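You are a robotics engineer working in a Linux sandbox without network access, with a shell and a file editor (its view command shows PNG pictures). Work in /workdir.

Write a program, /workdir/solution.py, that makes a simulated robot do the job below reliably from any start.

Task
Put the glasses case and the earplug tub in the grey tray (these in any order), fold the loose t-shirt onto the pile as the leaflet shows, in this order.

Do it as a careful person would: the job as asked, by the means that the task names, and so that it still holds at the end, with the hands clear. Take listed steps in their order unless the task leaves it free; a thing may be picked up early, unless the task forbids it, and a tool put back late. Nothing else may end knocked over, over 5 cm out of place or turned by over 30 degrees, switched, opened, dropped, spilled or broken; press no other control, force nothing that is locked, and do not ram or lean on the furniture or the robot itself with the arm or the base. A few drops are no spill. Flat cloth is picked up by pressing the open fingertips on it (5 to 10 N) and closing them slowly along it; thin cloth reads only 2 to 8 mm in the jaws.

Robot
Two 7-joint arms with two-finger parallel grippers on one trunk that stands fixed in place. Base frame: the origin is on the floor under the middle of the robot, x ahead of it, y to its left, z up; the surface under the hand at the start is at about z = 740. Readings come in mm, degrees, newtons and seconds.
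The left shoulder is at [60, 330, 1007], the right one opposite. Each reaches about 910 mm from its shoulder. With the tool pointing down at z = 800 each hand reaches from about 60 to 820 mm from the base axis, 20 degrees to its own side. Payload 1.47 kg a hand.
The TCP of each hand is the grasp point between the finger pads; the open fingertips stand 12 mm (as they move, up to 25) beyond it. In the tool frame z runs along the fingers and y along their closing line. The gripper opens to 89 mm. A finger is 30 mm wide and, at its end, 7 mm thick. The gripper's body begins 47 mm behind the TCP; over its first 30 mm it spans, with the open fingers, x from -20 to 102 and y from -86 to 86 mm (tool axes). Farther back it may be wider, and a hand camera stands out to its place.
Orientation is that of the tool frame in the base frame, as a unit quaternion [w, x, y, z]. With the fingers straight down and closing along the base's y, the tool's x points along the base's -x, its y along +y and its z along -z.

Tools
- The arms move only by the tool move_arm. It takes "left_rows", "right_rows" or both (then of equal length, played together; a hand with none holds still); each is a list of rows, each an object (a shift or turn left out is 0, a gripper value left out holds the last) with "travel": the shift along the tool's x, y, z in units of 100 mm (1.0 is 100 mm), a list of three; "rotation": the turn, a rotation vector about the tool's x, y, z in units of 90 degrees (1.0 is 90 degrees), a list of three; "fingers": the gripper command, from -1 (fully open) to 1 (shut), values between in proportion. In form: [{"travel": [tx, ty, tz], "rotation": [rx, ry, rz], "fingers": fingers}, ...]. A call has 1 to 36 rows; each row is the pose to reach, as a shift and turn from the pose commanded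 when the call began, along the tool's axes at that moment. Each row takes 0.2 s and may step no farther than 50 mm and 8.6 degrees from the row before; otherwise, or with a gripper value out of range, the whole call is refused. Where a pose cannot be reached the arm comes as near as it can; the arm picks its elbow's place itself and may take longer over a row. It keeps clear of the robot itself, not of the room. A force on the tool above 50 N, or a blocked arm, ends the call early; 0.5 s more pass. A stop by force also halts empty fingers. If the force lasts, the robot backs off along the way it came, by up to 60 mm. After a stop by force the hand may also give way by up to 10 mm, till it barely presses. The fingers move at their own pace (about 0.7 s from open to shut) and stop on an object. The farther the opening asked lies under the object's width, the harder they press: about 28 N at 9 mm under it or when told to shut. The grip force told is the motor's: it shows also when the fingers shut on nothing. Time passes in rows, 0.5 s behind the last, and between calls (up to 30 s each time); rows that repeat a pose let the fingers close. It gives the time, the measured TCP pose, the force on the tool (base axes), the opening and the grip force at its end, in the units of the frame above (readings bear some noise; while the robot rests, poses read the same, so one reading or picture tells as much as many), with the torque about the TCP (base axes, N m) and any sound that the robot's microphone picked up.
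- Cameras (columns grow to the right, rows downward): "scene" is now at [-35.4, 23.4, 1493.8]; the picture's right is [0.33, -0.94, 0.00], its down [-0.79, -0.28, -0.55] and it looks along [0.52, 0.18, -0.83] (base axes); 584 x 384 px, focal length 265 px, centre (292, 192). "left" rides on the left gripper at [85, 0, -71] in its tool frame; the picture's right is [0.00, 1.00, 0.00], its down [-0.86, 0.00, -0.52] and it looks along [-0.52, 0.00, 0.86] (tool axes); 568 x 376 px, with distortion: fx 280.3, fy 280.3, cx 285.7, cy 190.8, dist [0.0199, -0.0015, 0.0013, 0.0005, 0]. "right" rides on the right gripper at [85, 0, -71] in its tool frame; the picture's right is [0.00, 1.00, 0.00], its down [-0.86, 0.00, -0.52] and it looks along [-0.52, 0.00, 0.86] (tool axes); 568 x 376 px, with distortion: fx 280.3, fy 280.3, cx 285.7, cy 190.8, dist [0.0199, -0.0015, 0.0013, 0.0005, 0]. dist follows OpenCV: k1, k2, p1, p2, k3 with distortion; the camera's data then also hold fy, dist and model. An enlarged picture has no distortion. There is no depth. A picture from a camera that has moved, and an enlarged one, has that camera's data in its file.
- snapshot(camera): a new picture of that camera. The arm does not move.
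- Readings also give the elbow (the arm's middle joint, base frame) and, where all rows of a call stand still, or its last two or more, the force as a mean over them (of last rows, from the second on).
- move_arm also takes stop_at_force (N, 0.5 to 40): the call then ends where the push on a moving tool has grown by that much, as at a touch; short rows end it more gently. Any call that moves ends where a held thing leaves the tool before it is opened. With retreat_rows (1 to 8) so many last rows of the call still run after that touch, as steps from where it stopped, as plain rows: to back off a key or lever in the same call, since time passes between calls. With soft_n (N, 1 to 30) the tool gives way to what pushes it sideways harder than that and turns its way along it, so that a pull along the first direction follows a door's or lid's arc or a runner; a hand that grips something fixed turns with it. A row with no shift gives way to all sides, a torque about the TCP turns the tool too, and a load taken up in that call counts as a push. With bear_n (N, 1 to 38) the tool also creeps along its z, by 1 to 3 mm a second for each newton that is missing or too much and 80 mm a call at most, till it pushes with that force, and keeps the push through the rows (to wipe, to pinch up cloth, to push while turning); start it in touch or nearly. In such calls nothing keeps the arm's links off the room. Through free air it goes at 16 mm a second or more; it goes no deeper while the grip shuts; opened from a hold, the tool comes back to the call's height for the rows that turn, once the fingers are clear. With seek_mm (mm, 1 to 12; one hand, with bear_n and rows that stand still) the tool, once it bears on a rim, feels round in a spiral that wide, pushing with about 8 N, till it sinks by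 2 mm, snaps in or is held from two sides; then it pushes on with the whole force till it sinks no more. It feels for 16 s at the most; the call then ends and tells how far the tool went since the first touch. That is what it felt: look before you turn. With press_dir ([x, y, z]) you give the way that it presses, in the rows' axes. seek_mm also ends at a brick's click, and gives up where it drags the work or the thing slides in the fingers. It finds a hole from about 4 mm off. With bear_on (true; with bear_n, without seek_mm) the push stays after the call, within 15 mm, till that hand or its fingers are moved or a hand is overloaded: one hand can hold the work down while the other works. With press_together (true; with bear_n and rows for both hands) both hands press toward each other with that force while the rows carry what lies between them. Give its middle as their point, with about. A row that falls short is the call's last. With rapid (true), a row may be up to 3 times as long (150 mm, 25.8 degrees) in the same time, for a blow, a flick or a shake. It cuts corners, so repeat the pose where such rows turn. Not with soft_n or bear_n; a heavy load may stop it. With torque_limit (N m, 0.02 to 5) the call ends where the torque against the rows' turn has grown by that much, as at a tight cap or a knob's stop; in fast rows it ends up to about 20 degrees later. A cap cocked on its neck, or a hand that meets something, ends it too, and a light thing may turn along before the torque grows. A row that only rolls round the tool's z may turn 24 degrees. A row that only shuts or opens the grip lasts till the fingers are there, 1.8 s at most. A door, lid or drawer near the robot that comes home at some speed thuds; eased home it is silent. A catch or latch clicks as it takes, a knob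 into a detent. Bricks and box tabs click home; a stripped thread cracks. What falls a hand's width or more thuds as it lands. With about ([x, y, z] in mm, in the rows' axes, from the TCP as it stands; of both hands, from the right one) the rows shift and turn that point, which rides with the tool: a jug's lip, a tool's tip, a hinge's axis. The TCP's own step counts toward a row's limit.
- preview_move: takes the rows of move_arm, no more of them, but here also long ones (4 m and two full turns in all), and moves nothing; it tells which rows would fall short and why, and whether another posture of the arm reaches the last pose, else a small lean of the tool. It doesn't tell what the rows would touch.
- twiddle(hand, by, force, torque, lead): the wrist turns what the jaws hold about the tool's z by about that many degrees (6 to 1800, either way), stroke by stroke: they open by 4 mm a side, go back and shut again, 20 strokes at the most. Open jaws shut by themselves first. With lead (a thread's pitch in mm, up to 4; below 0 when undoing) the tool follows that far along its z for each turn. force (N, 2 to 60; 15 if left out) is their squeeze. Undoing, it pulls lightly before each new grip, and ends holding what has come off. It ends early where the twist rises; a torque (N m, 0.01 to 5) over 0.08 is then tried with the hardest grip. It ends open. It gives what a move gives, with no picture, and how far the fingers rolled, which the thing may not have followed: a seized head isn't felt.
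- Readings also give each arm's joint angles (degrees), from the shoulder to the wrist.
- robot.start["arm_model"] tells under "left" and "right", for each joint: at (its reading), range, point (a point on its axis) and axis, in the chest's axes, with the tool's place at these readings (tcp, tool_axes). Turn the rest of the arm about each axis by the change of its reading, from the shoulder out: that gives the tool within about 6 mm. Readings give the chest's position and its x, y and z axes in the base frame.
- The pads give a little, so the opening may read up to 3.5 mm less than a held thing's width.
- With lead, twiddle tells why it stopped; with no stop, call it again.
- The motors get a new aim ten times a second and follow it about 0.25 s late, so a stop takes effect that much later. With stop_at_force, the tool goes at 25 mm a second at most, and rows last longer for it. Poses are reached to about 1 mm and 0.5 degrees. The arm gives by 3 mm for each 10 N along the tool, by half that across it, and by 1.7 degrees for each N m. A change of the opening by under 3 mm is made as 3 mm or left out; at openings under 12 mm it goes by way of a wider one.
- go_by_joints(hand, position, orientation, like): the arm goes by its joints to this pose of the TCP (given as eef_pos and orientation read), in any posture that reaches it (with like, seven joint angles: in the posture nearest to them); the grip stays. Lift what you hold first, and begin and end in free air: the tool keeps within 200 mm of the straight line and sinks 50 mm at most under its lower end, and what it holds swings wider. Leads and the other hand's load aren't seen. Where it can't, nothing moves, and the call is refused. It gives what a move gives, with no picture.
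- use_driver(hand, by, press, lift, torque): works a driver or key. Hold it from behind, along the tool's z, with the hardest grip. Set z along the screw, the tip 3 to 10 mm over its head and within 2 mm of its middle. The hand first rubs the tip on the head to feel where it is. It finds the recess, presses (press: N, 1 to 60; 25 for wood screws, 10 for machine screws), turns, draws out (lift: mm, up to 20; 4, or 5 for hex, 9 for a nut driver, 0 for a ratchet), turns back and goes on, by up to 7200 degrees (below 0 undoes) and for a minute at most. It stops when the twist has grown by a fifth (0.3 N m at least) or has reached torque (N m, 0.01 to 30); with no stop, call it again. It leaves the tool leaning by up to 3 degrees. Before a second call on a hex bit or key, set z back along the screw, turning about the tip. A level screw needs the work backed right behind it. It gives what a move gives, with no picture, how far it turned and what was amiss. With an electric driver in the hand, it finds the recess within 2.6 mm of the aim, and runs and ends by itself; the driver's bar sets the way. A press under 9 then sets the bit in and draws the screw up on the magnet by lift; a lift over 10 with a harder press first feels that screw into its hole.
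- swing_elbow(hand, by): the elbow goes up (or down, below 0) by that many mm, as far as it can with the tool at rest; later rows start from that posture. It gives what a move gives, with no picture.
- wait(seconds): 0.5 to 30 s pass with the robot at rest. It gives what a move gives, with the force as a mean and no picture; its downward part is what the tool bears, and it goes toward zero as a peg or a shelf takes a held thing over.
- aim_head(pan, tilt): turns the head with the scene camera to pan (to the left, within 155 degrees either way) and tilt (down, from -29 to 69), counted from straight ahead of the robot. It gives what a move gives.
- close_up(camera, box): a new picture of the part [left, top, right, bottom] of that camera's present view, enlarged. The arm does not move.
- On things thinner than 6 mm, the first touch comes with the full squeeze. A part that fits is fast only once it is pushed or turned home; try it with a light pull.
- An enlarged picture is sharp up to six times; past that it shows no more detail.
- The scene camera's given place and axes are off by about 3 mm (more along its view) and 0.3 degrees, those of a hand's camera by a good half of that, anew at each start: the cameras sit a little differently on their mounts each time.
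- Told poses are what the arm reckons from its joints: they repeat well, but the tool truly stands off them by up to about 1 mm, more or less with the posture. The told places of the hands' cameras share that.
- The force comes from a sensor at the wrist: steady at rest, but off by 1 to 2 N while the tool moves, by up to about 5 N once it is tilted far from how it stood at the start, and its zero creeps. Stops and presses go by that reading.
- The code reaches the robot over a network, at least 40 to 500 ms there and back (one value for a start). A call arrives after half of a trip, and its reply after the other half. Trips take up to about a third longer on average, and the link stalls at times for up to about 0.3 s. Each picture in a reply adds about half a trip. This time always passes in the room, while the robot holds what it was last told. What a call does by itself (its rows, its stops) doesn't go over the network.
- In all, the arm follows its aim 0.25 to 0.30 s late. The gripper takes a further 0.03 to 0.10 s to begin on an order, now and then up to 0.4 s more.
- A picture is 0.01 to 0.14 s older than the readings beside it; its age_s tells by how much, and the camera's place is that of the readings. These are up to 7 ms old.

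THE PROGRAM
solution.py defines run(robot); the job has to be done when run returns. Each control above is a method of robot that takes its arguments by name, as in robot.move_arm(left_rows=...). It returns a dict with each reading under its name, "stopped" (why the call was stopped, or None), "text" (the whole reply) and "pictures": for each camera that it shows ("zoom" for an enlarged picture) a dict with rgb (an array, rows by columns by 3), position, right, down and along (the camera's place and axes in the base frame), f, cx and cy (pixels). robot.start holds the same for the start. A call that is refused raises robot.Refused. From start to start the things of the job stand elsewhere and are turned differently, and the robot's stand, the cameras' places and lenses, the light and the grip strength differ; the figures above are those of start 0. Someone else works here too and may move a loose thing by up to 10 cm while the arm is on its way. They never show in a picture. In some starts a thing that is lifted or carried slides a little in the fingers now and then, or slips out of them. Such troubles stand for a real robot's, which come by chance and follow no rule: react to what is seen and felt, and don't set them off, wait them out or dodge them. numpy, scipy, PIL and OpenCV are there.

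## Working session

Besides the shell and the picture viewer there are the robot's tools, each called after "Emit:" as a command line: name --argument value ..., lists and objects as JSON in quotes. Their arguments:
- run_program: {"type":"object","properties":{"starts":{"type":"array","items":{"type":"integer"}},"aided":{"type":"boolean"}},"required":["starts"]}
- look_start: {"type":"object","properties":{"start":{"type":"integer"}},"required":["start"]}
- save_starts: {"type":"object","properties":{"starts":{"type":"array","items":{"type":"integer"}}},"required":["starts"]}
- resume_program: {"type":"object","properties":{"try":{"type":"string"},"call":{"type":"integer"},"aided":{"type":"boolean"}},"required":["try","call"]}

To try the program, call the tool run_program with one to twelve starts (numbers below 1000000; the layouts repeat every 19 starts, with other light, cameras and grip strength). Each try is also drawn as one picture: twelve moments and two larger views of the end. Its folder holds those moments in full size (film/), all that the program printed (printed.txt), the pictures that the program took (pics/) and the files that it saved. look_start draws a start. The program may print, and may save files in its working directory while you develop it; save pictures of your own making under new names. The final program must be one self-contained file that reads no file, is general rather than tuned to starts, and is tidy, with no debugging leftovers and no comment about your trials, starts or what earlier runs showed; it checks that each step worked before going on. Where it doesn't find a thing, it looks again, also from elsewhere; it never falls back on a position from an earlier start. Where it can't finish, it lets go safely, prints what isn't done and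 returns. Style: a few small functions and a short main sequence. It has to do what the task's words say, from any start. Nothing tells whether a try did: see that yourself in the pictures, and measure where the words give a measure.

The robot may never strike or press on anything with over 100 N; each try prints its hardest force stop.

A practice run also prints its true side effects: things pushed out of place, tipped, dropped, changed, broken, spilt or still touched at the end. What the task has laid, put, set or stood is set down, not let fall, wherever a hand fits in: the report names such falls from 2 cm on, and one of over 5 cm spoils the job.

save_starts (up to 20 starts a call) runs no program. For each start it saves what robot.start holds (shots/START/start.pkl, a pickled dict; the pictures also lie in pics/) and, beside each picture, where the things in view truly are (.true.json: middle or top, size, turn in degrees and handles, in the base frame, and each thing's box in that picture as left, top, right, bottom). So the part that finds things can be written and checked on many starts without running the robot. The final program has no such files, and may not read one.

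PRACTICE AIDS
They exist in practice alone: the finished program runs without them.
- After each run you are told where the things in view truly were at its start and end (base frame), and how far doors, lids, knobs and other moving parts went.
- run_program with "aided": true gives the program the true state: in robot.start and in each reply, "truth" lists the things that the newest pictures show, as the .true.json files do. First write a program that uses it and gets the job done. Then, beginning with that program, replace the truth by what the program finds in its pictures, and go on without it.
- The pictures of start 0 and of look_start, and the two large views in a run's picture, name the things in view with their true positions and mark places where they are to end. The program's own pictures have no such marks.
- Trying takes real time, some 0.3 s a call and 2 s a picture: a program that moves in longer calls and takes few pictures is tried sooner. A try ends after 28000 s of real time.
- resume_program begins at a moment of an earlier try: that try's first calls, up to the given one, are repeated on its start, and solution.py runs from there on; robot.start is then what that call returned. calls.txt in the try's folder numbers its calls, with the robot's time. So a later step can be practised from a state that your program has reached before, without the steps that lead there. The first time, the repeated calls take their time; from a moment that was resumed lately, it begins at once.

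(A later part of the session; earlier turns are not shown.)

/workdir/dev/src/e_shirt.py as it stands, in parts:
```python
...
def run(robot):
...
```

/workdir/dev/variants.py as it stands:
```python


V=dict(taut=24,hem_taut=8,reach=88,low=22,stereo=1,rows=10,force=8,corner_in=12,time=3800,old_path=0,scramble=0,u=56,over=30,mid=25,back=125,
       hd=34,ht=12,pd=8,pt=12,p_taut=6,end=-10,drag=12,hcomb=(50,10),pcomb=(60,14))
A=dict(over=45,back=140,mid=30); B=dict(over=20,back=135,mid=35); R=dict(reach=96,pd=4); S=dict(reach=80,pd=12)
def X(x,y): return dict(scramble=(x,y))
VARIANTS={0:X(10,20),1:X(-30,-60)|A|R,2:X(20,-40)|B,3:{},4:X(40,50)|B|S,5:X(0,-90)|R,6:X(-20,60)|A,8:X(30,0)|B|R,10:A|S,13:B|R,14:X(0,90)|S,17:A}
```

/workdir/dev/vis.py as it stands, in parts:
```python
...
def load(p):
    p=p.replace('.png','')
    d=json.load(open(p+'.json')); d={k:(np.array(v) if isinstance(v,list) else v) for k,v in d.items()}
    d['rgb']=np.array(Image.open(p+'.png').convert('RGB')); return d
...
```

```bash
cd /workdir; cat dev/src/c_motion.py dev/src/d_tray.py
```

```text
# ---------------------------------------------------------------- moving

SHOULDERS = {LEFT: np.array([60.0, 330, 1007]), RIGHT: np.array([60.0, -330, 1007])}
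TIP = 24.0  # how far the shut fingertips stand beyond the TCP
WRIST_NEAREST, WRIST_FARTHEST, TIP_FARTHEST = 170.0, 622.0, 875.0
UP = np.array([0, 0, 1.0, 0, 0, 0])


def aim(point, z, heading, lean=(0, 0)):
    """A hand's pose: the fingertips' place, the side that its camera is on, and how the fingers lean from upright."""
    return np.array([*point, z, heading, *lean], float)


HOME = {LEFT: aim((450, 400), 1030, 10), RIGHT: aim((450, -250), 1030, 10)}
PARKED = {LEFT: aim((280, 700), 1056, 40), RIGHT: aim((290, -450), 1100, -10)}


def leaned(lean):
    lean = np.atleast_2d(lean)
    return Rotation.from_rotvec(np.c_[lean[:, 1], -lean[:, 0], np.zeros(len(lean))], degrees=True)


def outward(hand, point):
    return bearing(point[:2] - SHOULDERS[hand][:2])


def in_reach(hand, target, direction=None, margin=0):
    """The aim with the least added lean, outward or in the given direction, at which the wrist can be there."""
    out = unit(outward(hand, target))
    extras = np.arange(-40, 110, 0.25)
    leans = target[4:] + extras[:, None] * (out if direction is None else unit(direction))
    wrists = target[:3] + leaned(leans).apply([*(-76 * out), 271]) - SHOULDERS[hand]
    distance = np.linalg.norm(wrists, axis=1)
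    excess = np.max([WRIST_NEAREST - distance, 90 - wrists[:, :2] @ out, distance - WRIST_FARTHEST], axis=0)
    excess = np.maximum(excess + margin, 0)
    return np.r_[target[:4], leans[np.argmin(10 * excess + np.abs(extras))]]


def drawn_in(hand, target):
    """The aim, no farther ahead than the hand can stretch."""
    _, y, z = target[:3] - SHOULDERS[hand]
    return np.r_[min(target[0], SHOULDERS[hand][0] + np.sqrt(max(TIP_FARTHEST ** 2 - y * y - z * z, 0))), target[1:]]


def tool_poses(hand, aims):
    """TCP places and orientations for a list of aims."""
    aims = np.array([in_reach(hand, target) for target in aims])
    turns = leaned(aims[:, 4:]) * Rotation.from_euler("xz", np.c_[np.full(len(aims), 180), aims[:, 3]], degrees=True)
    return aims[:, :3] - turns.apply([0, 0, TIP]), turns


def in_rows(starts, ends, step):
    """Aims for the rows of a straight move of one or both hands, each row as long as is allowed."""
    shares = np.linspace(0, 1, 25)
    effort = np.full(len(shares) - 1, 1e-6)
    for hand in ends:
        places, turns = tool_poses(hand, starts[hand] + np.outer(shares, ends[hand] - starts[hand]))
        effort = np.maximum.reduce([effort, np.linalg.norm(np.diff(places, axis=0), axis=1) / step,
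                                    np.degrees((turns[:-1].inv() * turns[1:]).magnitude()) / 7.5])
    total = np.r_[0, np.cumsum(effort)]
    rows = np.interp(np.linspace(0, total[-1], int(total[-1]) + 2)[1:], total, shares)
    return [{hand: starts[hand] + share * (ends[hand] - starts[hand]) for hand in ends} for share in rows]


def within_row_limits(steps):
    """Each hand's shifts and turns, with rows put in wherever a step would be too long for one row."""
    paths = {hand: np.r_[np.zeros((1, 6)), rows] for hand, rows in steps.items()}
    sizes = [np.linalg.norm(np.diff(path, axis=0).reshape(-1, 2, 3), axis=2) / (49.5, 8.5) for path in paths.values()]
    counts = np.max(sizes, axis=(0, 2)).astype(int) + 1
    return {hand: np.vstack([np.linspace(p, q, count + 1)[1:] for p, q, count in zip(path, path[1:], counts)])
            for hand, path in paths.items()}


class Arms:
    """Both arms, with the aims and finger openings that they were last given."""

    def __init__(self, robot):
        self.robot, self.reading, self.aims = robot, robot.start, {}
        self.openings = {hand: self.width(hand) for hand in HANDS}
        self.troubles = (Setback, robot.Refused)

    def clock(self):
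        return self.reading["t"] - self.robot.start["t"]

    def width(self, hand):
        return self.reading[hand + "_gripper_width"]

    def has_cloth(self, hand):
        return self.openings[hand] == 0 and self.width(hand) > 0.6

    def pose(self, hand):
        turn = Rotation.from_quat(np.roll(self.reading[hand + "_orientation"], -1))
        return np.array(self.reading[hand + "_eef_pos"], float), turn

    def tip(self, hand):
        place, turn = self.pose(hand)
        return place + turn.apply([0, 0, TIP])

    def set_posture(self, hand, target):
        """Goes to an aim by the joints, with the elbow up."""
        (place,), turns = tool_poses(hand, [target])
        side = 1 if hand == RIGHT else -1
        swing, far = outward(hand, place), np.linalg.norm((place - SHOULDERS[hand])[:2])
        like = [side * swing, -85 + far / 5, 0, 205 - far / 4, 0, 80, side * (swing - target[3])]
        self.reading = self.robot.go_by_joints(hand=hand, position=place.tolist(), like=[float(a) for a in like],
                                               orientation=np.roll(turns.as_quat()[0], 1).tolist())
        self.aims[hand] = target

    def send(self, steps, **options):
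        """One call; steps holds for each hand its rows as (shift, turn, opening)."""
        rows = {hand + "_rows": [{"travel": (shift / 100).tolist(), "rotation": (turn / 90).tolist(),
                                  "fingers": float(np.clip(1 - opening / 44.5, -1, 1))}
                                 for shift, turn, opening in steps[hand]] for hand in steps}
        self.reading = self.robot.move_arm(**rows, **options)

    def play(self, rows, **options):
        """Plays rows of aims from where the hands are; returns how many of them were done."""
        steps, places = {}, {}
        for hand in rows[0]:
            place, turn = self.pose(hand)
            places[hand], turns = tool_poses(hand, [row[hand] for row in rows])
            steps[hand] = np.c_[turn.inv().apply(places[hand] - place), (turn.inv() * turns).as_rotvec(degrees=True)]
        self.send({hand: [(row[:3], row[3:], self.openings[hand]) for row in path[:36]]
                   for hand, path in within_row_limits(steps).items()}, **options)
        miss = np.max([np.linalg.norm(places[hand] - self.pose(hand)[0], axis=1) for hand in places], axis=0)
        done = len(rows) if miss[-1] < 8 else int(np.argmin(miss))
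        self.aims.update(rows[max(done - 1, 0)])
        return done

    def move(self, *goals, step=45):
        """Moves through goals, each with an aim for one hand or both."""
        rows, starts = [], dict(self.aims)
        for goal in goals:
            rows += in_rows(starts, goal, step)
            starts.update(goal)
        stalls = 0
        while rows:
            done = self.play(rows[:35])
            rows, stalls = rows[done:], stalls + (done < min(3, len(rows)))
            if any(self.openings[hand] == 0 and not self.has_cloth(hand) for hand in HANDS):
                raise Setback("a hand holds no cloth")
            if stalls > 2 or "force" in (self.reading["stopped"] or ""):
                raise Setback(f"an arm stopped short: {self.reading['stopped'] or 'out of reach'}")

    def feel_down(self, hand, z, force):
        """Lowers a hand to height z or until it touches; tells whether it touched."""
        target = self.aims[hand] + (z - self.aims[hand][2]) * UP
        self.play(in_rows(self.aims, {hand: target}, 8), stop_at_force=force)
        self.aims[hand] = np.r_[self.tip(hand), target[3:]]
        return self.reading["stopped"] is not None

    def fingers(self, hands, opening, rows=1, shift=(0, 0), **options):
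        """Opens or shuts the fingers evenly over so many rows, on the spot or with a level shift."""
        shares = np.linspace(0, 1, rows + 1)[1:]
        self.send({hand: [(self.pose(hand)[1].inv().apply(share * np.r_[shift, 0]), np.zeros(3),
                           share * opening + (1 - share) * self.openings[hand]) for share in shares]
                   for hand in hands}, **options)
        self.openings.update(dict.fromkeys(hands, opening))
        self.aims.update({hand: self.aims[hand] + np.r_[shift, 0, 0, 0, 0] for hand in hands})

    def rise(self, hands, z):
        self.move({hand: self.aims[hand] + max(z - self.aims[hand][2], 0) * UP for hand in hands})

    def straighten_up(self):
        """Brings both arms home with their elbows up, a posture that they lose in long work near the shoulders."""
        for hand in (RIGHT, LEFT):
            try:
                self.set_posture(hand, HOME[hand])
            except self.robot.Refused:
                self.reading = self.robot.swing_elbow(hand=hand, by=300)
                self.aims.setdefault(hand, aim(self.tip(hand)[:2], self.tip(hand)[2], 0))

    def go_home(self):
        self.rise(HANDS, TABLE_Z + 140)
        self.move(HOME)
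        if any(abs(self.reading[hand + "_joint angles"][2]) > 20 for hand in HANDS):
            self.straighten_up()

    def look(self, camera):
        return self.robot.snapshot(camera=camera)["pictures"][camera]

    def zoom(self, scene, frame, along, across):
        """An enlarged scene picture of a rectangle in a frame."""
        corners = frame.at([(a, b) for a in along for b in across])
        pixels = project(scene, np.c_[corners, np.full(4, TABLE_Z + 20)]).clip(0, scene["rgb"].shape[1::-1])
        box = [int(p) for p in (*pixels.min(0), *pixels.max(0))]
        return self.robot.close_up(camera="scene", box=box)["pictures"]["zoom"]


# ---------------------------------------------------------------- the things for the tray

HEAD_VIEWS = [(15, 52), (0, 48), (-15, 58), (30, 55)]
CARRY_Z = PILE_Z + 14  # the underside of a carried thing, low so that a slip does no harm
GRIP_Z = 6  # the fingertips above that underside


def search(arms, find, what):
    """Looks from one view after another until find makes something of the scene picture."""
    arms.go_home()
    arms.move(PARKED)
    for pan, tilt in HEAD_VIEWS:
        arms.robot.aim_head(pan=pan, tilt=tilt)
        found = find(arms.look("scene"))
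        if found is not None:
            arms.move(HOME)
            return found
    raise Setback(f"the {what} is nowhere to be seen")


def locate_pile(arms):
    """The pile, found in the scene picture and measured with the right hand's camera."""
    pile = search(arms, find_pile, "pile")
    arms.move({RIGHT: aim(pile.at((10, 150)), 1080, 90)})
    return find_pile(arms.look(RIGHT)) or pile


def locate_tray(arms, pile):
    """The tray, found in the scene picture and measured with the right hand's camera."""
    tray = search(arms, lambda scene: find_tray(arms.zoom(scene, pile, (-200, 450), (-300, 300)), pile), "tray")
    arms.move({RIGHT: aim(tray.at((55, 10)), 970, tray.angle)})
    return fit_tray(arms.look(RIGHT), tray)


def grip_heading(thing, place, other):
    """Across the case; for the round tub, so that no finger comes down between it and the other thing."""
    if thing is CASE:
        return nearest_turn(place.angle, 45, 180)
    if other is None or np.linalg.norm(other.origin - place.origin) > 140:
        return 90
    closest = other.at((np.clip(other.local(place.origin)[0], -50, 50), 0))
    return nearest_turn(bearing(closest - place.origin), 45, 180)


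def pick_up(arms, thing, pile, place):
    """Homes in on a thing with the hand's camera, grips it and lifts it."""
    heading = nearest_turn(place.angle, 45, 180) if thing is CASE else 90
    arms.move({RIGHT: aim(place.origin, PILE_Z + 130, heading)})
    arms.fingers([RIGHT], 80)
    for _ in range(6):
        picture = arms.look(RIGHT)
        place, floor = find_thing(picture, thing, pile)
        if place is None:
            raise Setback(f"the {thing.name} is not under the hand")
        heading = grip_heading(thing, place, find_thing(picture, CASE, pile)[0])
        above = aim(place.origin, floor + 65, heading)
        if np.abs(above - arms.aims[RIGHT])[:3].max() < 5:
            break
        arms.move({RIGHT: np.r_[above[:2], arms.aims[RIGHT][2], above[3:]]}, {RIGHT: above})
    if arms.feel_down(RIGHT, floor + GRIP_Z, 6) and arms.tip(RIGHT)[2] > floor + GRIP_Z + 8:
        raise Setback(f"a finger came down on something beside the {thing.name}")
    arms.fingers([RIGHT], thing.width - 10)
    if abs(arms.width(RIGHT) - thing.width) > 6:
        raise Setback(f"the {thing.name} is not in the fingers")
    arms.rise([RIGHT], CARRY_Z + GRIP_Z)


def set_down(arms, thing, tray):
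    """Carries the held thing to its place in the tray, lowers it till it stands and lets go."""
    arms.move({RIGHT: aim(tray.at((thing.place, 0)), CARRY_Z + GRIP_Z, tray.angle)}, step=30)
    if arms.width(RIGHT) < thing.width - 6:
        raise Setback(f"the {thing.name} slipped out of the fingers")
    arms.feel_down(RIGHT, TRAY_FLOOR_Z - 4, 4)
    arms.fingers([RIGHT], thing.width + 13)
    arms.rise([RIGHT], PILE_Z + 120)


def stow(arms, thing, pile):
    """Puts a thing in its place in the tray, until the hand's camera sees it standing there."""
    for _ in range(8):
        try:
            tray = locate_tray(arms, pile)
            place, _ = find_thing(arms.look(RIGHT), thing, pile)
            if place is not None and np.all(np.abs(tray.local(place.origin) - (thing.place, 0)) < (16, 28)):
                return
            pick_up(arms, thing, pile, search(arms, lambda scene: find_thing(scene, thing, pile)[0], thing.name))
            set_down(arms, thing, tray)
        except arms.troubles as trouble:
            print(f"Setback with the {thing.name}: {trouble}.")
            if abs(arms.width(RIGHT) - thing.width) < 6:
                arms.feel_down(RIGHT, TABLE_Z + 2, 4)
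            arms.fingers([RIGHT], thing.width + 13)
    raise Setback(f"the {thing.name} is not in its place")
```

```bash
cd /workdir; cat dev/src/e_shirt.py
```

```text
# ---------------------------------------------------------------- handling cloth

HALF_WIDTH = PILE_WIDTH / 2
FOLD = 126.0  # from the shirt's middle line to a folded side, which spreads a little later on
GATHERED = 18.0  # how much cloth a pinch takes in from either side
HEM_GRIP = 94.0  # from the collar's tips to where the fingers set the hem down
HANGING = 276.0  # the length of the folded shirt below the fingers
LATEST_ATTEMPT, LATEST_SPREAD = 1750, 2100  # seconds after which no new attempt or spreading is begun


def drape(length, height, friction=0.35):
    """How far from under the hand the end of a cloth lies that trails over the table from that height."""
    hanging = np.linspace(0, length - 1, 400)
    pull = friction * (length - hanging)
    return np.interp(height, np.hypot(pull, hanging) - pull, length - hanging + pull * np.arcsinh(hanging / pull))


def bench_of(pile):
    """Frame at the near right corner of the folding place: left of the pile and not too near the shoulders."""
    x, y = pile.at((-5 - PILE_LENGTH / 2, HALF_WIDTH))
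    x = np.clip(x, 300, 355)
    return Frame(np.array([x, np.clip(y, 295 - x, 100)]), 0)


def survey(arms, pile):
    """Parks the hands; returns an enlarged scene picture of the folding place and the shirt's mask in it."""
    def find(scene):
        picture = arms.zoom(scene, pile, (-220, 420), (HALF_WIDTH, 1080))
        mask = cloth_mask(picture, pile)
        return (picture, mask) if area(mask) > 15000 else None

    return search(arms, find, "loose shirt")


def over(hand, point, z, heading):
    """An aim at a point of the table; far out it leans, and only so that both fingertips stay level."""
    out = outward(hand, point)
    free = np.interp(np.linalg.norm(point - SHOULDERS[hand][:2]), (698, 700, 760, 810), (180, 55, 40, 15))
    heading = np.clip(heading, out - free, out + free)
    return in_reach(hand, aim(point, z, heading), nearest_turn(heading, out, 180), margin=4)


def look_closely(arms, pile, spots):
    """Holds each hand over its (point, heading); returns the cloth that its camera sees around that point."""
    if len(spots) > 1 and np.linalg.norm(spots[LEFT][0] - spots[RIGHT][0]) < 155:
        raise Setback("the cloth is too narrow for both hands")
    low = {hand: over(hand, point, TABLE_Z, heading) for hand, (point, heading) in spots.items()}
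    arms.move({hand: low[hand] + np.r_[leaned(low[hand][4:]).apply([0, 0, 130])[0], 0, 0, 0] for hand in spots})
    return {hand: cloth_mask(arms.look(hand), pile, point) for hand, (point, _) in spots.items()}


def pinch(arms, spots, opening=42, z=TABLE_Z):
    """Presses the open fingertips on the cloth at each hand's (point, heading) and closes them slowly."""
    low = {hand: over(hand, point, z + 9, heading) for hand, (point, heading) in spots.items()}
    arms.openings.update(dict.fromkeys(spots, opening))
    arms.move({hand: low[hand] + 60 * UP for hand in spots}, low)
    arms.fingers(spots, opening, rows=7, bear_n=8)
    arms.fingers(spots, 0, rows=3)


def let_go(arms, away, slide=18):
    """Opens the hands and lifts each off the cloth, a little toward its direction so that the pinched edge falls flat."""
    arms.fingers(away, 40)
    arms.move({hand: arms.aims[hand] + [*(slide * unit(away[hand])), 35, 0, 0, 0] for hand in away}, step=15)
    arms.rise(away, TABLE_Z + 150)


def side_by_side(middle, z, heading, span):
    """Aims for both hands on a line from the right one to the left one; their cameras face along it."""
    offset = span / 2 * unit(heading)
    return {LEFT: aim(middle + offset, z, heading), RIGHT: aim(middle - offset, z, heading)}


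def gather(arms, grips, inward, opening):
    """Holds the cloth down with one finger at each grip, and sweeps all layers of its end up to there with the other."""
    way, heading = unit(inward), nearest_turn(inward + 90, 0, 180)
    low = {hand: aim(grips[hand] - opening / 2 * way, TABLE_Z + 16, heading, 12 * way) for hand in HANDS}
    arms.openings.update(dict.fromkeys(HANDS, opening))
    arms.move({hand: low[hand] + 60 * UP for hand in HANDS}, low)
    arms.fingers(HANDS, opening, rows=8, bear_n=8)
    arms.fingers(HANDS, 0, rows=10, shift=opening / 2 * way, bear_n=8)


def comb_out(arms, direction, comb, height):
    """Lets go of an end that was laid in a direction, and strokes what was gathered there on with the rear fingers."""
    way = unit(direction)
    arms.fingers(HANDS, 40, rows=3, shift=20 * way)
    arms.move(*[{hand: arms.aims[hand] + [*(on * way), up, 0, 0, 0] for hand in HANDS}
                for on, up in ((comb, height), (comb + 10, 50))], step=12)
    arms.rise(HANDS, TABLE_Z + 150)


def put_down(arms, pile):
    """After a setback: lays what a hand still holds on the folding place, and leaves both hands open."""
    holders = [hand for hand in HANDS if arms.has_cloth(hand)][:1]
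    others = [hand for hand in HANDS if hand not in holders]
    try:
        arms.fingers(others, 40)
        arms.rise(others, TABLE_Z + 150)
        arms.move({hand: PARKED[hand] for hand in others})
        for hand in holders:
            arms.rise([hand], TABLE_Z + 450)
            arms.move(*[{hand: aim(bench_of(pile).at((190, y)), TABLE_Z + h, 20)} for y, h in ((150, 600), (310, 40))])
            let_go(arms, {hand: 90})
    except arms.troubles:
        arms.fingers(HANDS, 40)


# ---------------------------------------------------------------- the leaflet's steps

def trail(arms, pile, tip):
    """Hangs the shirt from a corner and trails it over the table to the left; returns its other end and its length."""
    heading = nearest_turn(tip.angle, outward(LEFT, tip.origin), 180)
    tip = corner(look_closely(arms, pile, {LEFT: (tip.origin, heading)})[LEFT], tip.angle + 180)
    pinch(arms, {LEFT: (tip.at((22, 0)), heading)})
    arms.rise([LEFT], TABLE_Z + 250)
    bench, length, lengths = bench_of(pile), 750, np.arange(350, 800, 5)
    for _ in range(3):
        heights = (length + 50) * np.array([1.04, 0.975, 0.9, 0.775, 0.6, 0.41])
        arms.move(*[{LEFT: aim(bench.at((215, 60 + drape(length + 50, h))), TABLE_Z + h, 0)} for h in heights], step=35)
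        end = corner(cloth_mask(arms.look("scene"), pile), -90).origin
        length = np.interp(np.linalg.norm(arms.tip(LEFT)[:2] - end), [drape(n, heights[-1]) for n in lengths], lengths)
        if np.linalg.norm(end - SHOULDERS[RIGHT][:2]) < 775:
            return end, length
    raise Setback("the trailing end of the shirt is out of reach")


def stretch_out(arms, pile, end, length):
    """Takes the trailing end in the right hand, and lays the shirt down stretched between the hands."""
    tip = corner(look_closely(arms, pile, {RIGHT: (end, 90)})[RIGHT], -90)
    pinch(arms, {RIGHT: (tip.at((22, 0)), 90)})
    arms.rise([RIGHT], TABLE_Z + 120)
    bench, span = bench_of(pile), min(length - 25, 715)
    path = [(400, 590), (480, 570), (480, 510)] + [(525 - drape(500, h), h) for h in (440, 340, 240, 140, 35)]
    arms.move(*[{LEFT: drawn_in(LEFT, aim(bench.at((x, 50 + span)), TABLE_Z + h, -90)),
                 RIGHT: drawn_in(RIGHT, aim(bench.at((x, 50)), TABLE_Z + h, 90))} for x, h in path], step=40)
    let_go(arms, {LEFT: 120, RIGHT: 180})


def next_corner(mask, count):
    """The corner to take the shirt up by: first a near one, then far ones, and the right end for a change."""
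    far = far_corner(mask)
    if count % 3 and np.linalg.norm(far.origin - SHOULDERS[LEFT][:2]) < 845:
        return far
    return corner(mask, -100 if count else 145)


def spread_out(arms, pile, count):
    """Stretches the shirt out until its collar and one side lie open; returns its frame and whether it lies face up."""
    mask = survey(arms, pile)[1]
    while arms.clock() < LATEST_SPREAD:
        stretch_out(arms, pile, *trail(arms, pile, next_corner(mask, count)))
        picture, mask = survey(arms, pile)
        shirt, count = find_shirt(mask, 0.65), count + 1
        if shirt is not None:
            return shirt, is_face_up(picture, shirt)
    raise Setback("the shirt does not spread out")


def abreast(bench, span, left, right):
    """Aims for both hands, span apart along the table's edge, each given as (ahead of the bench, height, lean)."""
    return {hand: drawn_in(hand, aim(bench.at((x, y)), TABLE_Z + h, 90, (lean, 0)))
            for hand, (x, h, lean), y in ((LEFT, left, 690), (RIGHT, right, 690 - span))}


def turn_over(arms, pile, shirt):
    """Hangs the shirt from its far shoulder and hem corner, and lays it on its other face with that side folded in."""
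    bench, heading = bench_of(pile), shirt.angle + 180
    seen = look_closely(arms, pile, {LEFT: (shirt.at((49, 142)), heading), RIGHT: (shirt.at(HEM - 35), heading)})
    neck = np.clip(shirt.local(corner(seen[LEFT], heading).origin)[1], NECK[1] - 20, NECK[1] + 20)
    grips = {LEFT: shirt.at(edge_point(seen[LEFT], shirt, neck + 56) + (20, 0)),
             RIGHT: corner(seen[RIGHT], shirt.angle + 35).at((22, 0))}
    pinch(arms, {hand: (grips[hand], heading) for hand in HANDS}, opening=2 * GATHERED)
    arms.move({LEFT: aim(bench.at((340, 620)), TABLE_Z + 210, 65), RIGHT: aim(bench.at((140, 90)), TABLE_Z + 230, 90)})
    shoulder = [(400, 540, 35), (545, 525, 45), (535, 490, 45), (465, 455, 40), (400, 375, 35), (320, 330, 30),
                (200, 230, 25), (110, 130, 25), (65, 50, 25), (55, 20, 25), (30, 13, 25)]
    hem = [(400, 610, 25), (545, 595, 30), (535, 560, 30), (465, 525, 30), (400, 445, 25), (320, 400, 20),
           (200, 300, 15), (105, 200, 5), (40, 110, 0), (68, 65, -10), (132, 20, -20)]
    arms.move(*[abreast(bench, 608 + 6 * (right[1] < 100), left, right) for left, right in zip(shoulder, hem)], step=40)
    let_go(arms, {LEFT: 170, RIGHT: 0}, 28)


def lay_face_down(arms, pile, shirt, face_up):
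    """Step 1, with the near side of step 2: returns the shirt's frame and mask."""
    for _ in range(1 if face_up else 2):
        turn_over(arms, pile, shirt)
        mask = survey(arms, pile)[1]
        shirt = find_shirt(mask, 0.88)
        if shirt is None:
            raise Setback("the shirt does not lie flat")
    return shirt, mask


def fold_far_side(arms, pile, shirt, mask):
    """Step 2: takes the far side by the sleeve and the hem's corner and folds it in, to the width of the pile."""
    along, across = shirt.local(GRID[mask]).T
    stations = np.arange(100, min(660, along.max()), 50)
    near_side = np.polyfit(stations, [across[np.abs(along - v) < 20].min(initial=0) for v in stations], 1)
    heading, sleeve = shirt.angle + 180, (SHOULDER + SLEEVE) / 2 - (8, 9)
    seen = look_closely(arms, pile, {LEFT: (shirt.at(sleeve), heading), RIGHT: (shirt.at(HEM), heading)})
    grips = {LEFT: edge_point(seen[LEFT], shirt, sleeve[1]) + (20, 0),
             RIGHT: shirt.local(corner(seen[RIGHT], shirt.angle + 35).origin) - (20, 12)}
    pinch(arms, {hand: (shirt.at(grips[hand]), heading) for hand in HANDS}, opening=2 * GATHERED)

    def swung(hand, out, up):
        v, u = grips[hand] + (-17 if hand == LEFT else 7, -GATHERED)
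        fold = np.clip(2 * FOLD + np.polyval(near_side, v), FOLD - 40, FOLD + 15)
        flap = u - fold - (28 if hand == LEFT else 10)
        return aim(shirt.at((v, fold + out * flap)), TABLE_Z + 16 + up * flap, heading, (10 * (1 - out), 0))

    arms.move(*[{hand: swung(hand, *point) for hand in HANDS}
                for point in ((0.95, 0.45), (0.5, 0.8), (-0.1, 0.9), (-0.6, 0.6), (-0.8, 0.15), (-1, 0))], step=25)
    let_go(arms, dict.fromkeys(HANDS, 180))


def measure_strip(arms, pile):
    """Checks that the shirt lies as a straight strip of the pile's width; returns its frame and mask."""
    mask = survey(arms, pile)[1]
    strip, long, wide = bounding_box(mask)
    if abs(long - HEM[0]) > 40 or abs(wide - 2 * FOLD - 25) > 35 or area(mask) < 0.86 * long * wide:
        raise Setback(f"the shirt, {long:.0f} by {wide:.0f}, is not a straight strip")
    return Frame(strip.origin, nearest_turn(strip.angle, -90, 90)), mask


def find_collar(picture, pile, toward):
    """Frame at the collar of a strip that is being drawn toward a point, and its width at the shoulders."""
    cloth = GRID[cloth_mask(picture, pile)]
    if len(cloth) < 2000:
        raise Setback("no cloth where the collar should be")
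    shoulders = cloth[cloth[:, 1] > cloth[:, 1].max() - 90, 0]
    collar = np.array([(shoulders.min() + shoulders.max()) / 2, cloth[:, 1].max()])
    return Frame(collar, bearing(toward - collar)), np.ptp(shoulders)


def fold_hem(arms, pile):
    """Step 3: draws the strip within reach of both hands and lays its hem up to the collar; returns frame and width."""
    strip, mask = measure_strip(arms, pile)
    heading, sides = strip.angle + 90, {LEFT: 1, RIGHT: -1}
    seen = look_closely(arms, pile, {hand: (end_point(mask, strip, sides[hand]), heading) for hand in HANDS})
    grips = {hand: end_point(seen[hand], strip, sides[hand]) - 34 * unit(strip.angle) for hand in HANDS}
    gather(arms, grips, strip.angle + 180, 48)
    span = np.linalg.norm(grips[LEFT] - grips[RIGHT]) + 8
    slant = 0.7 * np.clip(bearing(grips[LEFT] - grips[RIGHT]) - heading, -6, 6)  # keeps both sides equally taut
    goal = np.array([np.clip(pile.origin[0] - 15, 441, 520), 285])
    arms.move(side_by_side((grips[LEFT] + grips[RIGHT]) / 2, TABLE_Z + 90, heading + slant, span),
              *[side_by_side(goal - (0, v), TABLE_Z + h, slant, span) for v, h in ((585, 220), (335, 310))], step=35)
    collar, width = find_collar(arms.look(LEFT), pile, goal - (15, 900))
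    arms.move(*[side_by_side(collar.at((HEM_GRIP + back, 0)), TABLE_Z + h, collar.angle + 90 + slant, span)
                for back, h in ((170, 265), (85, 165), (45, 80), (30, 34), (0, 25))], step=35)
    comb_out(arms, collar.angle + 180, 50, 10)
    return collar, min(span, width - 50)


def lift_packet(arms, collar, span):
    """Takes the packet by its shoulders and the hem on them, until both hands hold all layers; returns their distance."""
    def held(v, h):
        return side_by_side(collar.at((HEM_GRIP + 5 + v, 0)), TABLE_Z + h, collar.angle + 90, span)

    for _ in range(3):
        gather(arms, {hand: grip[:2] for hand, grip in held(0, 0).items()}, collar.angle, 88)
        arms.move(held(15, 100), held(70, 190), step=25)
        if min(map(arms.width, HANDS)) > 5.3:
            return span
        arms.move(held(15, 100), held(-5, 25), step=25)
        comb_out(arms, collar.angle + 180, 10, 15)
        span -= 14
    raise Setback("the hands do not get hold of all layers")


def lay_on_pile(arms, pile, collar, span):
    """Step 4: lifts the packet and draws it onto the pile over the near end, which turns it over."""
    arms.go_home()
    span = lift_packet(arms, collar, span) + 6
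    arms.move(*[side_by_side(collar.at((v, 0)), TABLE_Z + h, collar.angle + 90, span)
                for v, h in ((190, 265), (280, HANGING + 100))], step=35)
    if min(map(arms.width, HANDS)) < 4.5:
        raise Setback("a shoulder slipped out of the fingers")

    def laying(x, h):
        return side_by_side(pile.at((x - PILE_LENGTH / 2 - 9, 0)), PILE_Z + h, pile.angle + 90, span)

    arms.move(side_by_side(pile.at((-90, 130)), PILE_Z + HANGING + 55, 55, span), laying(-30, HANGING + 45), step=30)
    sinking = [laying(drape(HANGING, h, 0.6) - 25, h) for h in HANGING * np.array([0.85, 0.7, 0.5, 0.3, 0.12])]
    arms.move(laying(-30, HANGING - 25), *sinking, laying(HANGING + 12, 22), step=20)
    comb_out(arms, pile.angle, 60, 14)


def scan_pile(arms, pile):
    """Heights and colours on the pile's grid, from four pictures of the right hand's camera."""
    arms.go_home()
    arms.openings[RIGHT], pictures = 89, []
    for spot in ((45, -55), (45, -10), (-45, -10), (-45, -55)):
        arms.move({RIGHT: aim(pile.at(spot), 1165, 90, (0, 17))})
        pictures.append(arms.look(RIGHT))
    return relief(pictures, pile)


def pat(arms, pile, spot):
    """Presses the shirt on the pile flat at one place."""
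    low = over(RIGHT, pile.at(np.clip(spot, (-160, -120), (160, 120))), PILE_Z + 24, 90)
    arms.openings[RIGHT] = 36
    arms.move({RIGHT: low + 60 * UP}, {RIGHT: low})
    arms.fingers([RIGHT], 36, rows=10, bear_n=15)
    arms.rise([RIGHT], PILE_Z + 90)


def smooth_down(arms, pile):
    """Pats down what stands up on the laid shirt, and checks the result."""
    scan = scan_pile(arms, pile)
    for _ in range(4):
        spots = bumps(*scan, 8)
        if not spots or len(flaws(*scan)) > 2:
            break
        for spot in spots:
            pat(arms, pile, spot)
        scan = scan_pile(arms, pile)
    if flaws(*scan):
        raise Setback(", ".join(flaws(*scan)))


def clear_pile(arms, pile):
    """Takes the shirt back to the folding place if it lies on the pile."""
    top = on_the_pile(*scan_pile(arms, pile))
    if area(top) > 20000:
        depth = cv2.distanceTransform(top.astype(np.uint8), cv2.DIST_L2, 5)
        pinch(arms, {RIGHT: (pile.at(PILE_GRID[np.unravel_index(np.argmax(depth), top.shape)]), 90)}, z=PILE_Z + 8)
        put_down(arms, pile)


def fold_shirt(arms, pile):
    """Folds the shirt onto the pile, beginning anew after a setback as long as there is time."""
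    for attempt in range(10):
        try:
            if attempt:
                clear_pile(arms, pile)
            shirt, face_up = spread_out(arms, pile, min(attempt, 1))
            fold_far_side(arms, pile, *lay_face_down(arms, pile, shirt, face_up))
            lay_on_pile(arms, pile, *fold_hem(arms, pile))
            smooth_down(arms, pile)
            return
        except arms.troubles as trouble:
            print(f"Setback with the t-shirt: {trouble}.")
            put_down(arms, pile)
        if arms.clock() > LATEST_ATTEMPT:
            break
    raise Setback("the t-shirt does not lie neatly on the pile")


def run(robot):
    arms = Arms(robot)
    to_do = [f"{TUB.name} into the tray", f"{CASE.name} into the tray", "t-shirt onto the pile"]
    try:
        arms.straighten_up()
        pile = locate_pile(arms)
        for thing in (TUB, CASE):
            stow(arms, thing, pile)
            to_do.pop(0)
        fold_shirt(arms, locate_pile(arms))
        print("Done.")
    except arms.troubles as trouble:
        print(f"Giving up: {trouble}. Not done: {', '.join(to_do)}.")
    with suppress(*arms.troubles):
        arms.go_home()
```

```bash
cd /workdir; ls runs | tail -30; cat dev/vis.py; for d in runs/041*; do echo "== $d"; cat $d/printed.txt | head -40; done
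```

```text
039_start2
039_start3
039_start4
039_start5
039_start6
039_start8
040_start0
040_start1
040_start10
040_start13
040_start14
040_start17
040_start2
040_start3
040_start4
040_start5
040_start6
040_start8
041_start1007
041_start1009
041_start1014
041_start1016
041_start1017
041_start1018
041_start1019
041_start1020
041_start1022
041_start1023
041_start1024
041_start1025
import numpy as np, cv2, json
from PIL import Image
def load(p):
    p=p.replace('.png','')
    d=json.load(open(p+'.json')); d={k:(np.array(v) if isinstance(v,list) else v) for k,v in d.items()}
    d['rgb']=np.array(Image.open(p+'.png').convert('RGB')); return d
def project(c,P):
    d=np.asarray(P,float)-c['position']; z=d@c['along']; z=np.where(z>1,z,np.nan)
    x=d@c['right']/z; y=d@c['down']/z
    if 'dist' in c:
        k1,k2,p1,p2,k3=c['dist']; r2=x*x+y*y; r2=np.where(r2<4,r2,np.nan); s=1+k1*r2+k2*r2*r2+k3*r2**3
        x,y=x*s+2*p1*x*y+p2*(r2+2*x*x), y*s+p1*(r2+2*y*y)+2*p2*x*y
    return np.stack([c['cx']+c['f']*x,c['cy']+c.get('fy',c['f'])*y],-1)
def top(c,z=740,x=(100,1200),y=(-900,1300),s=2.0,grid=True):
    X,Y=np.meshgrid(np.arange(x[1],x[0],-s),np.arange(y[1],y[0],-s),indexing='ij')
    uv=np.nan_to_num(project(c,np.stack([X,Y,np.full_like(X,z)],-1)),nan=-10).astype(np.float32)-0.5
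    im=cv2.remap(c['rgb'],uv[...,0],uv[...,1],cv2.INTER_CUBIC)
    if grid:
        o=im.copy()
        for gx in range(int(np.ceil(x[0]/100))*100,int(x[1]),100):
            r=int((x[1]-gx)/s); cv2.line(o,(0,r),(im.shape[1],r),(0,255,255),1)
        for gy in range(int(np.ceil(y[0]/100))*100,int(y[1]),100):
            r=int((y[1]-gy)/s); cv2.line(o,(r,0),(r,im.shape[0]),(0,255,255),1)
        im=cv2.addWeighted(im,0.75,o,0.25,0)
        for gx in range(int(np.ceil(x[0]/100))*100,int(x[1]),100):
            cv2.putText(im,str(gx),(0,int((x[1]-gx)/s)),0,0.4,(0,0,255),1)
        for gy in range(int(np.ceil(y[0]/100))*100,int(y[1]),100):
            cv2.putText(im,str(gy),(int((y[1]-gy)/s),10),0,0.4,(0,0,255),1)
    return im
def sheet(ims,cols,path,labels=None):
    h=max(i.shape[0] for i in ims); w=max(i.shape[1] for i in ims); rows=-(-len(ims)//cols)
    S=np.zeros((rows*h,cols*w,3),np.uint8)
    for k,i in enumerate(ims):
        i=np.ascontiguousarray(i).copy()
        if labels: cv2.putText(i,str(labels[k]),(4,i.shape[0]-6),0,0.5,(255,255,0),1)
        S[k//cols*h:k//cols*h+i.shape[0],k%cols*w:k%cols*w+i.shape[1]]=i
    Image.fromarray(S).save(path)
== runs/041_start1007
Done.
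== runs/041_start1009
Setback with the t-shirt: the shirt, 699 by 285, is not a straight strip.
Setback with the t-shirt: the shirt does not lie flat.
Done.
== runs/041_start1014
Setback with the t-shirt: its edges are not on the pile's, it is not the pile's size, something stands up.
Setback with the t-shirt: a hand holds no cloth.
Done.
== runs/041_start1016
Done.
== runs/041_start1017
Setback with the t-shirt: something sticks out.
Setback with the t-shirt: the shirt does not lie flat.
Setback with the t-shirt: a hand holds no cloth.
Setback with the t-shirt: the shirt does not lie flat.
Setback with the t-shirt: something sticks out.
Giving up: the t-shirt does not lie neatly on the pile. Not done: t-shirt onto the pile.
== runs/041_start1018
Setback with the t-shirt: it is not the pile's size.
Setback with the t-shirt: it is not the pile's size, something sticks out.
Setback with the t-shirt: the shirt does not lie flat.
solution.py:154: RuntimeWarning: Mean of empty slice.
  return Frame(tip, bearing(points[np.linalg.norm(points - tip, axis=1) < 50].mean(0) - tip))
numpy/_core/_methods.py:136: RuntimeWarning: invalid value encountered in divide
  ret = um.true_divide(
Setback with the t-shirt: the shirt does not lie flat.
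Setback with the t-shirt: it is not the pile's size, something sticks out, something stands up, its collar is off the middle, its collar is creased.
Giving up: the t-shirt does not lie neatly on the pile. Not done: t-shirt onto the pile.
== runs/041_start1019
Done.
== runs/041_start1020
Setback with the t-shirt: it is not the pile's size, something stands up, its collar is creased.
Setback with the t-shirt: the shirt does not lie flat.
Setback with the t-shirt: the shirt does not lie flat.
Setback with the t-shirt: the shirt does not lie flat.
Setback with the t-shirt: the shirt does not lie flat.
Setback with the t-shirt: the shirt does not lie flat.
Setback with the t-shirt: the shirt does not lie flat.
Giving up: the t-shirt does not lie neatly on the pile. Not done: t-shirt onto the pile.
== runs/041_start1022
Setback with the t-shirt: something sticks out.
Setback with the t-shirt: it is not the pile's size.
Setback with the t-shirt: the shirt does not lie flat.
Setback with the t-shirt: something sticks out.
Giving up: the t-shirt does not lie neatly on the pile. Not done: t-shirt onto the pile.
== runs/041_start1023
Setback with the t-shirt: it is not the pile's size.
Setback with the t-shirt: the shirt does not lie flat.
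Done.
== runs/041_start1024
Setback with the t-shirt: something sticks out.
Setback with the t-shirt: the shirt does not lie flat.
Setback with the t-shirt: the shirt does not lie flat.
Setback with the t-shirt: the shirt does not lie flat.
Setback with the t-shirt: a hand holds no cloth.
Giving up: the t-shirt does not lie neatly on the pile. Not done: t-shirt onto the pile.
== runs/041_start1025
Done.
```

```bash
cd /workdir; ls runs/041_start1017 runs/041_start1017/pics | head -60; head -120 runs/041_start1017/calls.txt; cat dev/scans.py dev/cache_scans.py dev/zooms.py
```

```text
runs/041_start1017:
calls.txt
film
film.png
pics
printed.txt
solution.py

runs/041_start1017/pics:
000_left.json
000_left.png
000_right.json
000_right.png
000_scene.json
000_scene.png
009_scene.json
009_scene.png
013_right.json
013_right.png
019_scene.json
019_scene.png
020_zoom.json
020_zoom.png
024_right.json
024_right.png
025_right.json
025_right.png
031_scene.json
031_scene.png
036_right.json
036_right.png
039_right.json
039_right.png
055_scene.json
055_scene.png
056_zoom.json
056_zoom.png
060_right.json
060_right.png
061_right.json
061_right.png
067_scene.json
067_scene.png
068_zoom.json
068_zoom.png
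072_right.json
072_right.png
073_right.json
073_right.png
079_scene.json
079_scene.png
084_right.json
084_right.png
086_right.json
086_right.png
101_scene.json
101_scene.png
102_zoom.json
102_zoom.png
105_right.json
1 3.7 s go_by_joints
2 8.0 s go_by_joints
3 9.2 s move_arm
4 10.4 s move_arm
5 13.2 s move_arm
6 14.8 s aim_head
7 15.2 s snapshot
8 18.9 s move_arm
9 22.1 s move_arm
10 22.6 s snapshot
11 24.8 s move_arm
12 28.2 s move_arm
13 30.9 s move_arm
14 32.3 s aim_head
15 32.7 s snapshot
16 33.4 s close_up
17 37.1 s move_arm
18 40.5 s move_arm
19 41.0 s snapshot
20 41.7 s snapshot
21 44.1 s move_arm
22 47.5 s move_arm
23 50.9 s move_arm
24 52.4 s aim_head
25 52.8 s snapshot
26 56.5 s move_arm
27 59.7 s move_arm
28 61.1 s move_arm
29 61.6 s snapshot
30 65.6 s move_arm
31 66.1 s snapshot
32 69.9 s move_arm
33 71.5 s move_arm
34 72.7 s move_arm
35 76.1 s move_arm
36 79.4 s move_arm
37 80.8 s move_arm
38 82.9 s move_arm
39 84.9 s move_arm
40 88.5 s move_arm
41 91.9 s move_arm
42 93.3 s aim_head
43 93.8 s snapshot
44 94.4 s close_up
45 98.1 s move_arm
46 101.6 s move_arm
47 102.0 s snapshot
48 102.7 s snapshot
49 105.1 s move_arm
50 108.7 s move_arm
51 111.3 s move_arm
52 112.8 s aim_head
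53 113.2 s snapshot
54 113.8 s close_up
55 117.6 s move_arm
56 121.0 s move_arm
57 121.4 s snapshot
58 122.3 s snapshot
59 124.7 s move_arm
60 128.9 s move_arm
61 132.4 s move_arm
62 133.8 s aim_head
63 134.2 s snapshot
64 137.9 s move_arm
65 141.6 s move_arm
66 143.0 s move_arm
67 143.4 s snapshot
68 146.3 s move_arm
69 146.7 s snapshot
70 150.5 s move_arm
71 152.1 s move_arm
72 153.3 s move_arm
73 156.7 s move_arm
74 160.1 s move_arm
75 161.5 s move_arm
76 164.2 s move_arm
77 166.2 s move_arm
78 169.6 s move_arm
79 173.0 s move_arm
80 174.4 s aim_head
81 174.8 s snapshot
82 175.5 s close_up
83 179.3 s move_arm
84 182.8 s move_arm
85 183.2 s snapshot
86 184.0 s snapshot
87 185.6 s move_arm
88 190.0 s move_arm
89 193.4 s move_arm
90 194.9 s aim_head
91 195.4 s snapshot
92 199.2 s move_arm
93 202.3 s move_arm
94 202.9 s snapshot
95 205.2 s move_arm
96 208.4 s move_arm
97 211.8 s move_arm
98 213.3 s aim_head
99 213.7 s snapshot
100 214.3 s close_up
101 218.1 s move_arm
102 220.2 s move_arm
103 220.6 s snapshot
104 222.9 s move_arm
105 225.3 s move_arm
106 232.7 s move_arm
107 234.9 s move_arm
108 243.8 s move_arm
109 247.0 s move_arm
110 247.4 s snapshot
111 251.0 s move_arm
112 251.5 s snapshot
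113 253.6 s move_arm
114 256.0 s move_arm
115 262.9 s move_arm
116 265.4 s move_arm
117 267.4 s move_arm
118 276.3 s move_arm
119 278.8 s move_arm
120 281.2 s move_arm
"""scans.py RUN starts slice [cols] -> /tmp/a.png"""
import sys,re,time,glob,pickle; sys.path.insert(0,'/workdir/dev')
import numpy as np, cv2
from vis import load, sheet
from relief import pictures
src=''.join(open(f).read() for f in sorted(glob.glob('/workdir/dev/src/[a-y]_*.py')))+open('/workdir/dev/variants.py').read()
G={'_log':lambda *a:None}; exec(src,G); globals().update({k:v for k,v in G.items() if k not in('load','sheet','pictures','__name__')})
ims=[];L=[]
for s in sys.argv[2].split(','):
    d=f'/workdir/runs/{sys.argv[1]}_start{s}'; log=open(d+'/log.txt').read(); P=pictures(d)
    o,a=next(v['frames'][0] for v in pickle.load(open(d+'/steps.pkl','rb')).values() if v['frames']); pile=Frame(np.array(o),a)
    ms=list(re.finditer(r'stereo pile (\d+)',log))
    for k in eval(sys.argv[3]):
        if k>=len(ms): continue
        at=int(ms[k].group(1)); h,rgb=relief([load(p) for c,p in P if c>at][:4],pile)
        col=cv2.applyColorMap(np.clip(h*255/60,0,255).astype(np.uint8),cv2.COLORMAP_TURBO)[...,::-1]*is_orange(*rgb)[...,None]
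        a,b=(np.ascontiguousarray(i[::-1,::-1][10:-10,12:-12]) for i in (np.moveaxis(rgb,0,-1).clip(0,255).astype(np.uint8),col))
        cv2.rectangle(a,(88-71,110-90),(88+71,110+90),(0,0,255),1)
        ims.append(np.hstack([a,b])); L.append(f'{s}.{k}')
sheet(ims,int(sys.argv[4]) if len(sys.argv)>4 else 4,'/tmp/a.png',L)
import sys,re,glob,pickle; sys.path.insert(0,'/workdir/dev')
import numpy as np, cv2
from vis import load
from relief import pictures
from multiprocessing import Pool
src=''.join(open(f).read() for f in sorted(glob.glob('/workdir/dev/src/[a-y]_*.py')))+open('/workdir/dev/variants.py').read()
G={'_log':lambda *a:None}; exec(src,G)
def one(d):
    log=open(d+'/log.txt').read(); P=pictures(d); out=[]
    o,a=next(v['frames'][0] for v in pickle.load(open(d+'/steps.pkl','rb')).values() if v['frames']); pile=G['Frame'](np.array(o),a)
    for k,m in enumerate(re.finditer(r'stereo pile (\d+)',log)):
        at=int(m.group(1)); h,rgb=G['relief']([load(p) for c,p in P if c>at][:4],pile)
        t=re.search(r"truth (.*)",log[m.end():]); t=eval(t.group(1)) if t else None
        out.append((d.split('/')[-1]+f':{k}',h.astype(np.float32),rgb.astype(np.float32),t,(o,a)))
    return out
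for r in sys.argv[1].split(','):
    with Pool(4) as p: R=sum(p.map(one,sorted(glob.glob(f'/workdir/runs/{r}_start*'),key=lambda d:int(d.split('start')[-1]))),[])
    pickle.dump(R,open(f'/tmp/scans_{r}.pkl','wb')); print(r,len(R))
"""zooms.py RUN starts [mm/px] [slice] -> /tmp/a.png : every bench zoom of a try, from above"""
import sys,glob,re,pickle; sys.path.insert(0,'/workdir/dev')
from vis import *
run=sys.argv[1]; S=float(sys.argv[3]) if len(sys.argv)>3 else 3.5
ims=[];labels=[]
for s in sys.argv[2].split(','):
    d=f'/workdir/runs/{run}_start{s}'
    px,py=next(v['frames'][0][0] for v in pickle.load(open(d+'/steps.pkl','rb')).values() if v['frames'])
    Z=[p for p in sorted(glob.glob(d+'/pics/*zoom.png'),key=lambda p:int(p.split('/')[-1].split('_')[0]))]
    Z=[p for p in Z if np.all(np.abs(project(load(p),[px,py+800,740])-[292,192])<[292,192])]
    if len(sys.argv)>4: Z=eval('Z['+sys.argv[4]+']')
    for p in Z: ims.append(top(load(p),z=744,x=(px-240,px+400),y=(py+100,py+1000),s=S,grid=False)); labels.append(s+':'+p.split('/')[-1][:3])
sheet(ims,max(1,1800//ims[0].shape[1]),'/tmp/a.png',labels)
```

```bash
cd /workdir; cat > dev/clean.py <<'EOF'
"""helpers for clean runs (no log)"""
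import sys,glob,json,pickle,os; sys.path.insert(0,'/workdir/dev')
import numpy as np, cv2
from vis import load, top, sheet, project as vproject
src=''.join(open(f).read() for f in sorted(glob.glob('/workdir/dev/src/[a-y]_*.py')))
G={}; exec(src,G)
def pics(d):
    out=[]
    for p in glob.glob(d+'/pics/*.png'):
        n=os.path.basename(p); k,cam=n[:-4].split('_')[:2]
        out.append((int(k),cam,p))
    return sorted(out)
def meta(p): return json.load(open(p[:-4]+'.json'))
def pile_of(d):
    c=f'/tmp/pile_{os.path.basename(d)}.pkl'
    if os.path.exists(c): o,a=pickle.load(open(c,'rb')); return G['Frame'](o,a)
    P=pics(d)
    # the right picture just before the first bench zoom
    for i,(k,cam,p) in enumerate(P):
        if cam=='zoom' and i>5:
            z=load(p)
            if vproject(z,np.array([500,600,740.]))[0]>0: break
    r=[p for k,cam,p in P[:i] if cam=='right'][-1]
    pile=G['find_pile'](load(r)); pickle.dump((pile.origin,pile.angle),open(c,'wb')); return pile
def scan_groups(d):
    P=pics(d); out=[]; run=[]
    for k,cam,p in P:
        if cam=='right' and meta(p)['position'][2]>1200 and k>50:
            run.append((k,p))
            if len(run)==4: out.append(run); run=[]
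        else: run=[]
    return out
def bench_zooms(d):
    out=[]
    for k,cam,p in pics(d):
        if cam=='zoom' and k>5:
            if vproject(load(p),np.array([500,600,740.]))[0]>0: out.append((k,p))
    return out
def dirs(run): return sorted(glob.glob(f'/workdir/runs/{run}_start*'),key=lambda d:int(d.split('start')[-1]))
def one(d):
    pile=pile_of(d); out=[]
    for g in scan_groups(d):
        h,rgb=G['relief']([load(p) for k,p in g],pile)
        out.append((d.split('start')[-1],g[0][0],h.astype(np.float32),rgb.astype(np.float32)))
    return out
if __name__=='__main__':
    from multiprocessing import Pool
    r=sys.argv[1]
    with Pool(3) as p: R=sum(p.map(one,dirs(r)),[])
    pickle.dump(R,open(f'/tmp/cscans_{r}.pkl','wb')); print(len(R))
EOF
cat runs/041_start1017/pics/013_right.json; ls runs/041_start1017/pics/*.png | xargs -n1 basename | tr '\n' ' '; time python3 dev/clean.py 041
```

```text
{"position": [516.2, -21.2, 1173.8], "right": [1.0, 0.0067, -0.0057], "down": [0.0088, -0.856, 0.517], "along": [-0.0014, -0.517, -0.856], "f": 280.3, "cx": 285.7, "cy": 190.8, "fy": 280.3, "dist": [0.0199, -0.0015, 0.0013, 0.0005, 0], "model": "radial", "age_s": 0.035}000_left.png 000_right.png 000_scene.png 009_scene.png 013_right.png 019_scene.png 020_zoom.png 024_right.png 025_right.png 031_scene.png 036_right.png 039_right.png 055_scene.png 056_zoom.png 060_right.png 061_right.png 067_scene.png 068_zoom.png 072_right.png 073_right.png 079_scene.png 084_right.png 086_right.png 101_scene.png 102_zoom.png 105_right.png 106_right.png 112_scene.png 115_right.png 121_scene.png 122_zoom.png 125_left.png 134_scene.png 136_right.png 156_scene.png 157_zoom.png 160_left.png 161_right.png 178_scene.png 179_zoom.png 182_left.png 183_right.png 199_scene.png 200_zoom.png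 203_left.png 204_right.png 210_left.png 235_right.png 237_right.png 239_right.png 241_right.png 258_right.png 260_right.png 262_right.png 264_right.png 272_right.png 274_right.png 277_right.png 279_right.png 286_right.png 288_right.png 290_right.png 292_right.png 310_scene.png 311_zoom.png 314_left.png 321_scene.png 323_scene.png 325_right.png 341_scene.png 342_zoom.png 345_left.png 352_scene.png 354_right.png 371_scene.png 372_zoom.png 375_left.png 376_right.png 391_scene.png 392_zoom.png 400_right.png 402_right.png 404_right.png 406_right.png 411_scene.png 412_zoom.png 415_left.png 422_scene.png 424_right.png 441_scene.png 442_zoom.png 445_left.png 458_right.png 460_right.png 462_right.png 465_right.png 470_scene.png 471_zoom.png 474_left.png 481_scene.png 483_right.png 499_scene.png 500_zoom.png 503_left.png 510_scene.png 512_right.png 527_scene.png 528_zoom.png 531_left.png 532_right.png 548_scene.png 549_zoom.png 557_right.png 559_right.png 561_right.png 563_right.png 568_scene.png 569_zoom.png 572_left.png 580_scene.png 582_right.png 596_scene.png 597_zoom.png 600_left.png 608_scene.png 610_right.png 627_scene.png 628_zoom.png 631_left.png 638_scene.png 640_right.png 657_scene.png 658_zoom.png 661_left.png 668_scene.png 670_right.png 684_scene.png 685_zoom.png 688_left.png 695_scene.png 697_right.png 713_scene.png 714_zoom.png 717_left.png 724_scene.png 726_right.png 743_scene.png 744_zoom.png 747_left.png 748_right.png 762_scene.png 763_zoom.png 766_left.png 767_right.png 783_scene.png 784_zoom.png 787_left.png 788_right.png 800_scene.png 801_zoom.png 804_left.png 805_right.png 810_left.png 833_right.png 835_right.png 837_right.png 839_right.png 851_right.png 853_right.png 855_right.png 857_right.png 876_right.png 878_right.png 880_right.png 882_right.png 87
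real	0m46.811s
user	1m29.391s
sys	0m1.828s
```

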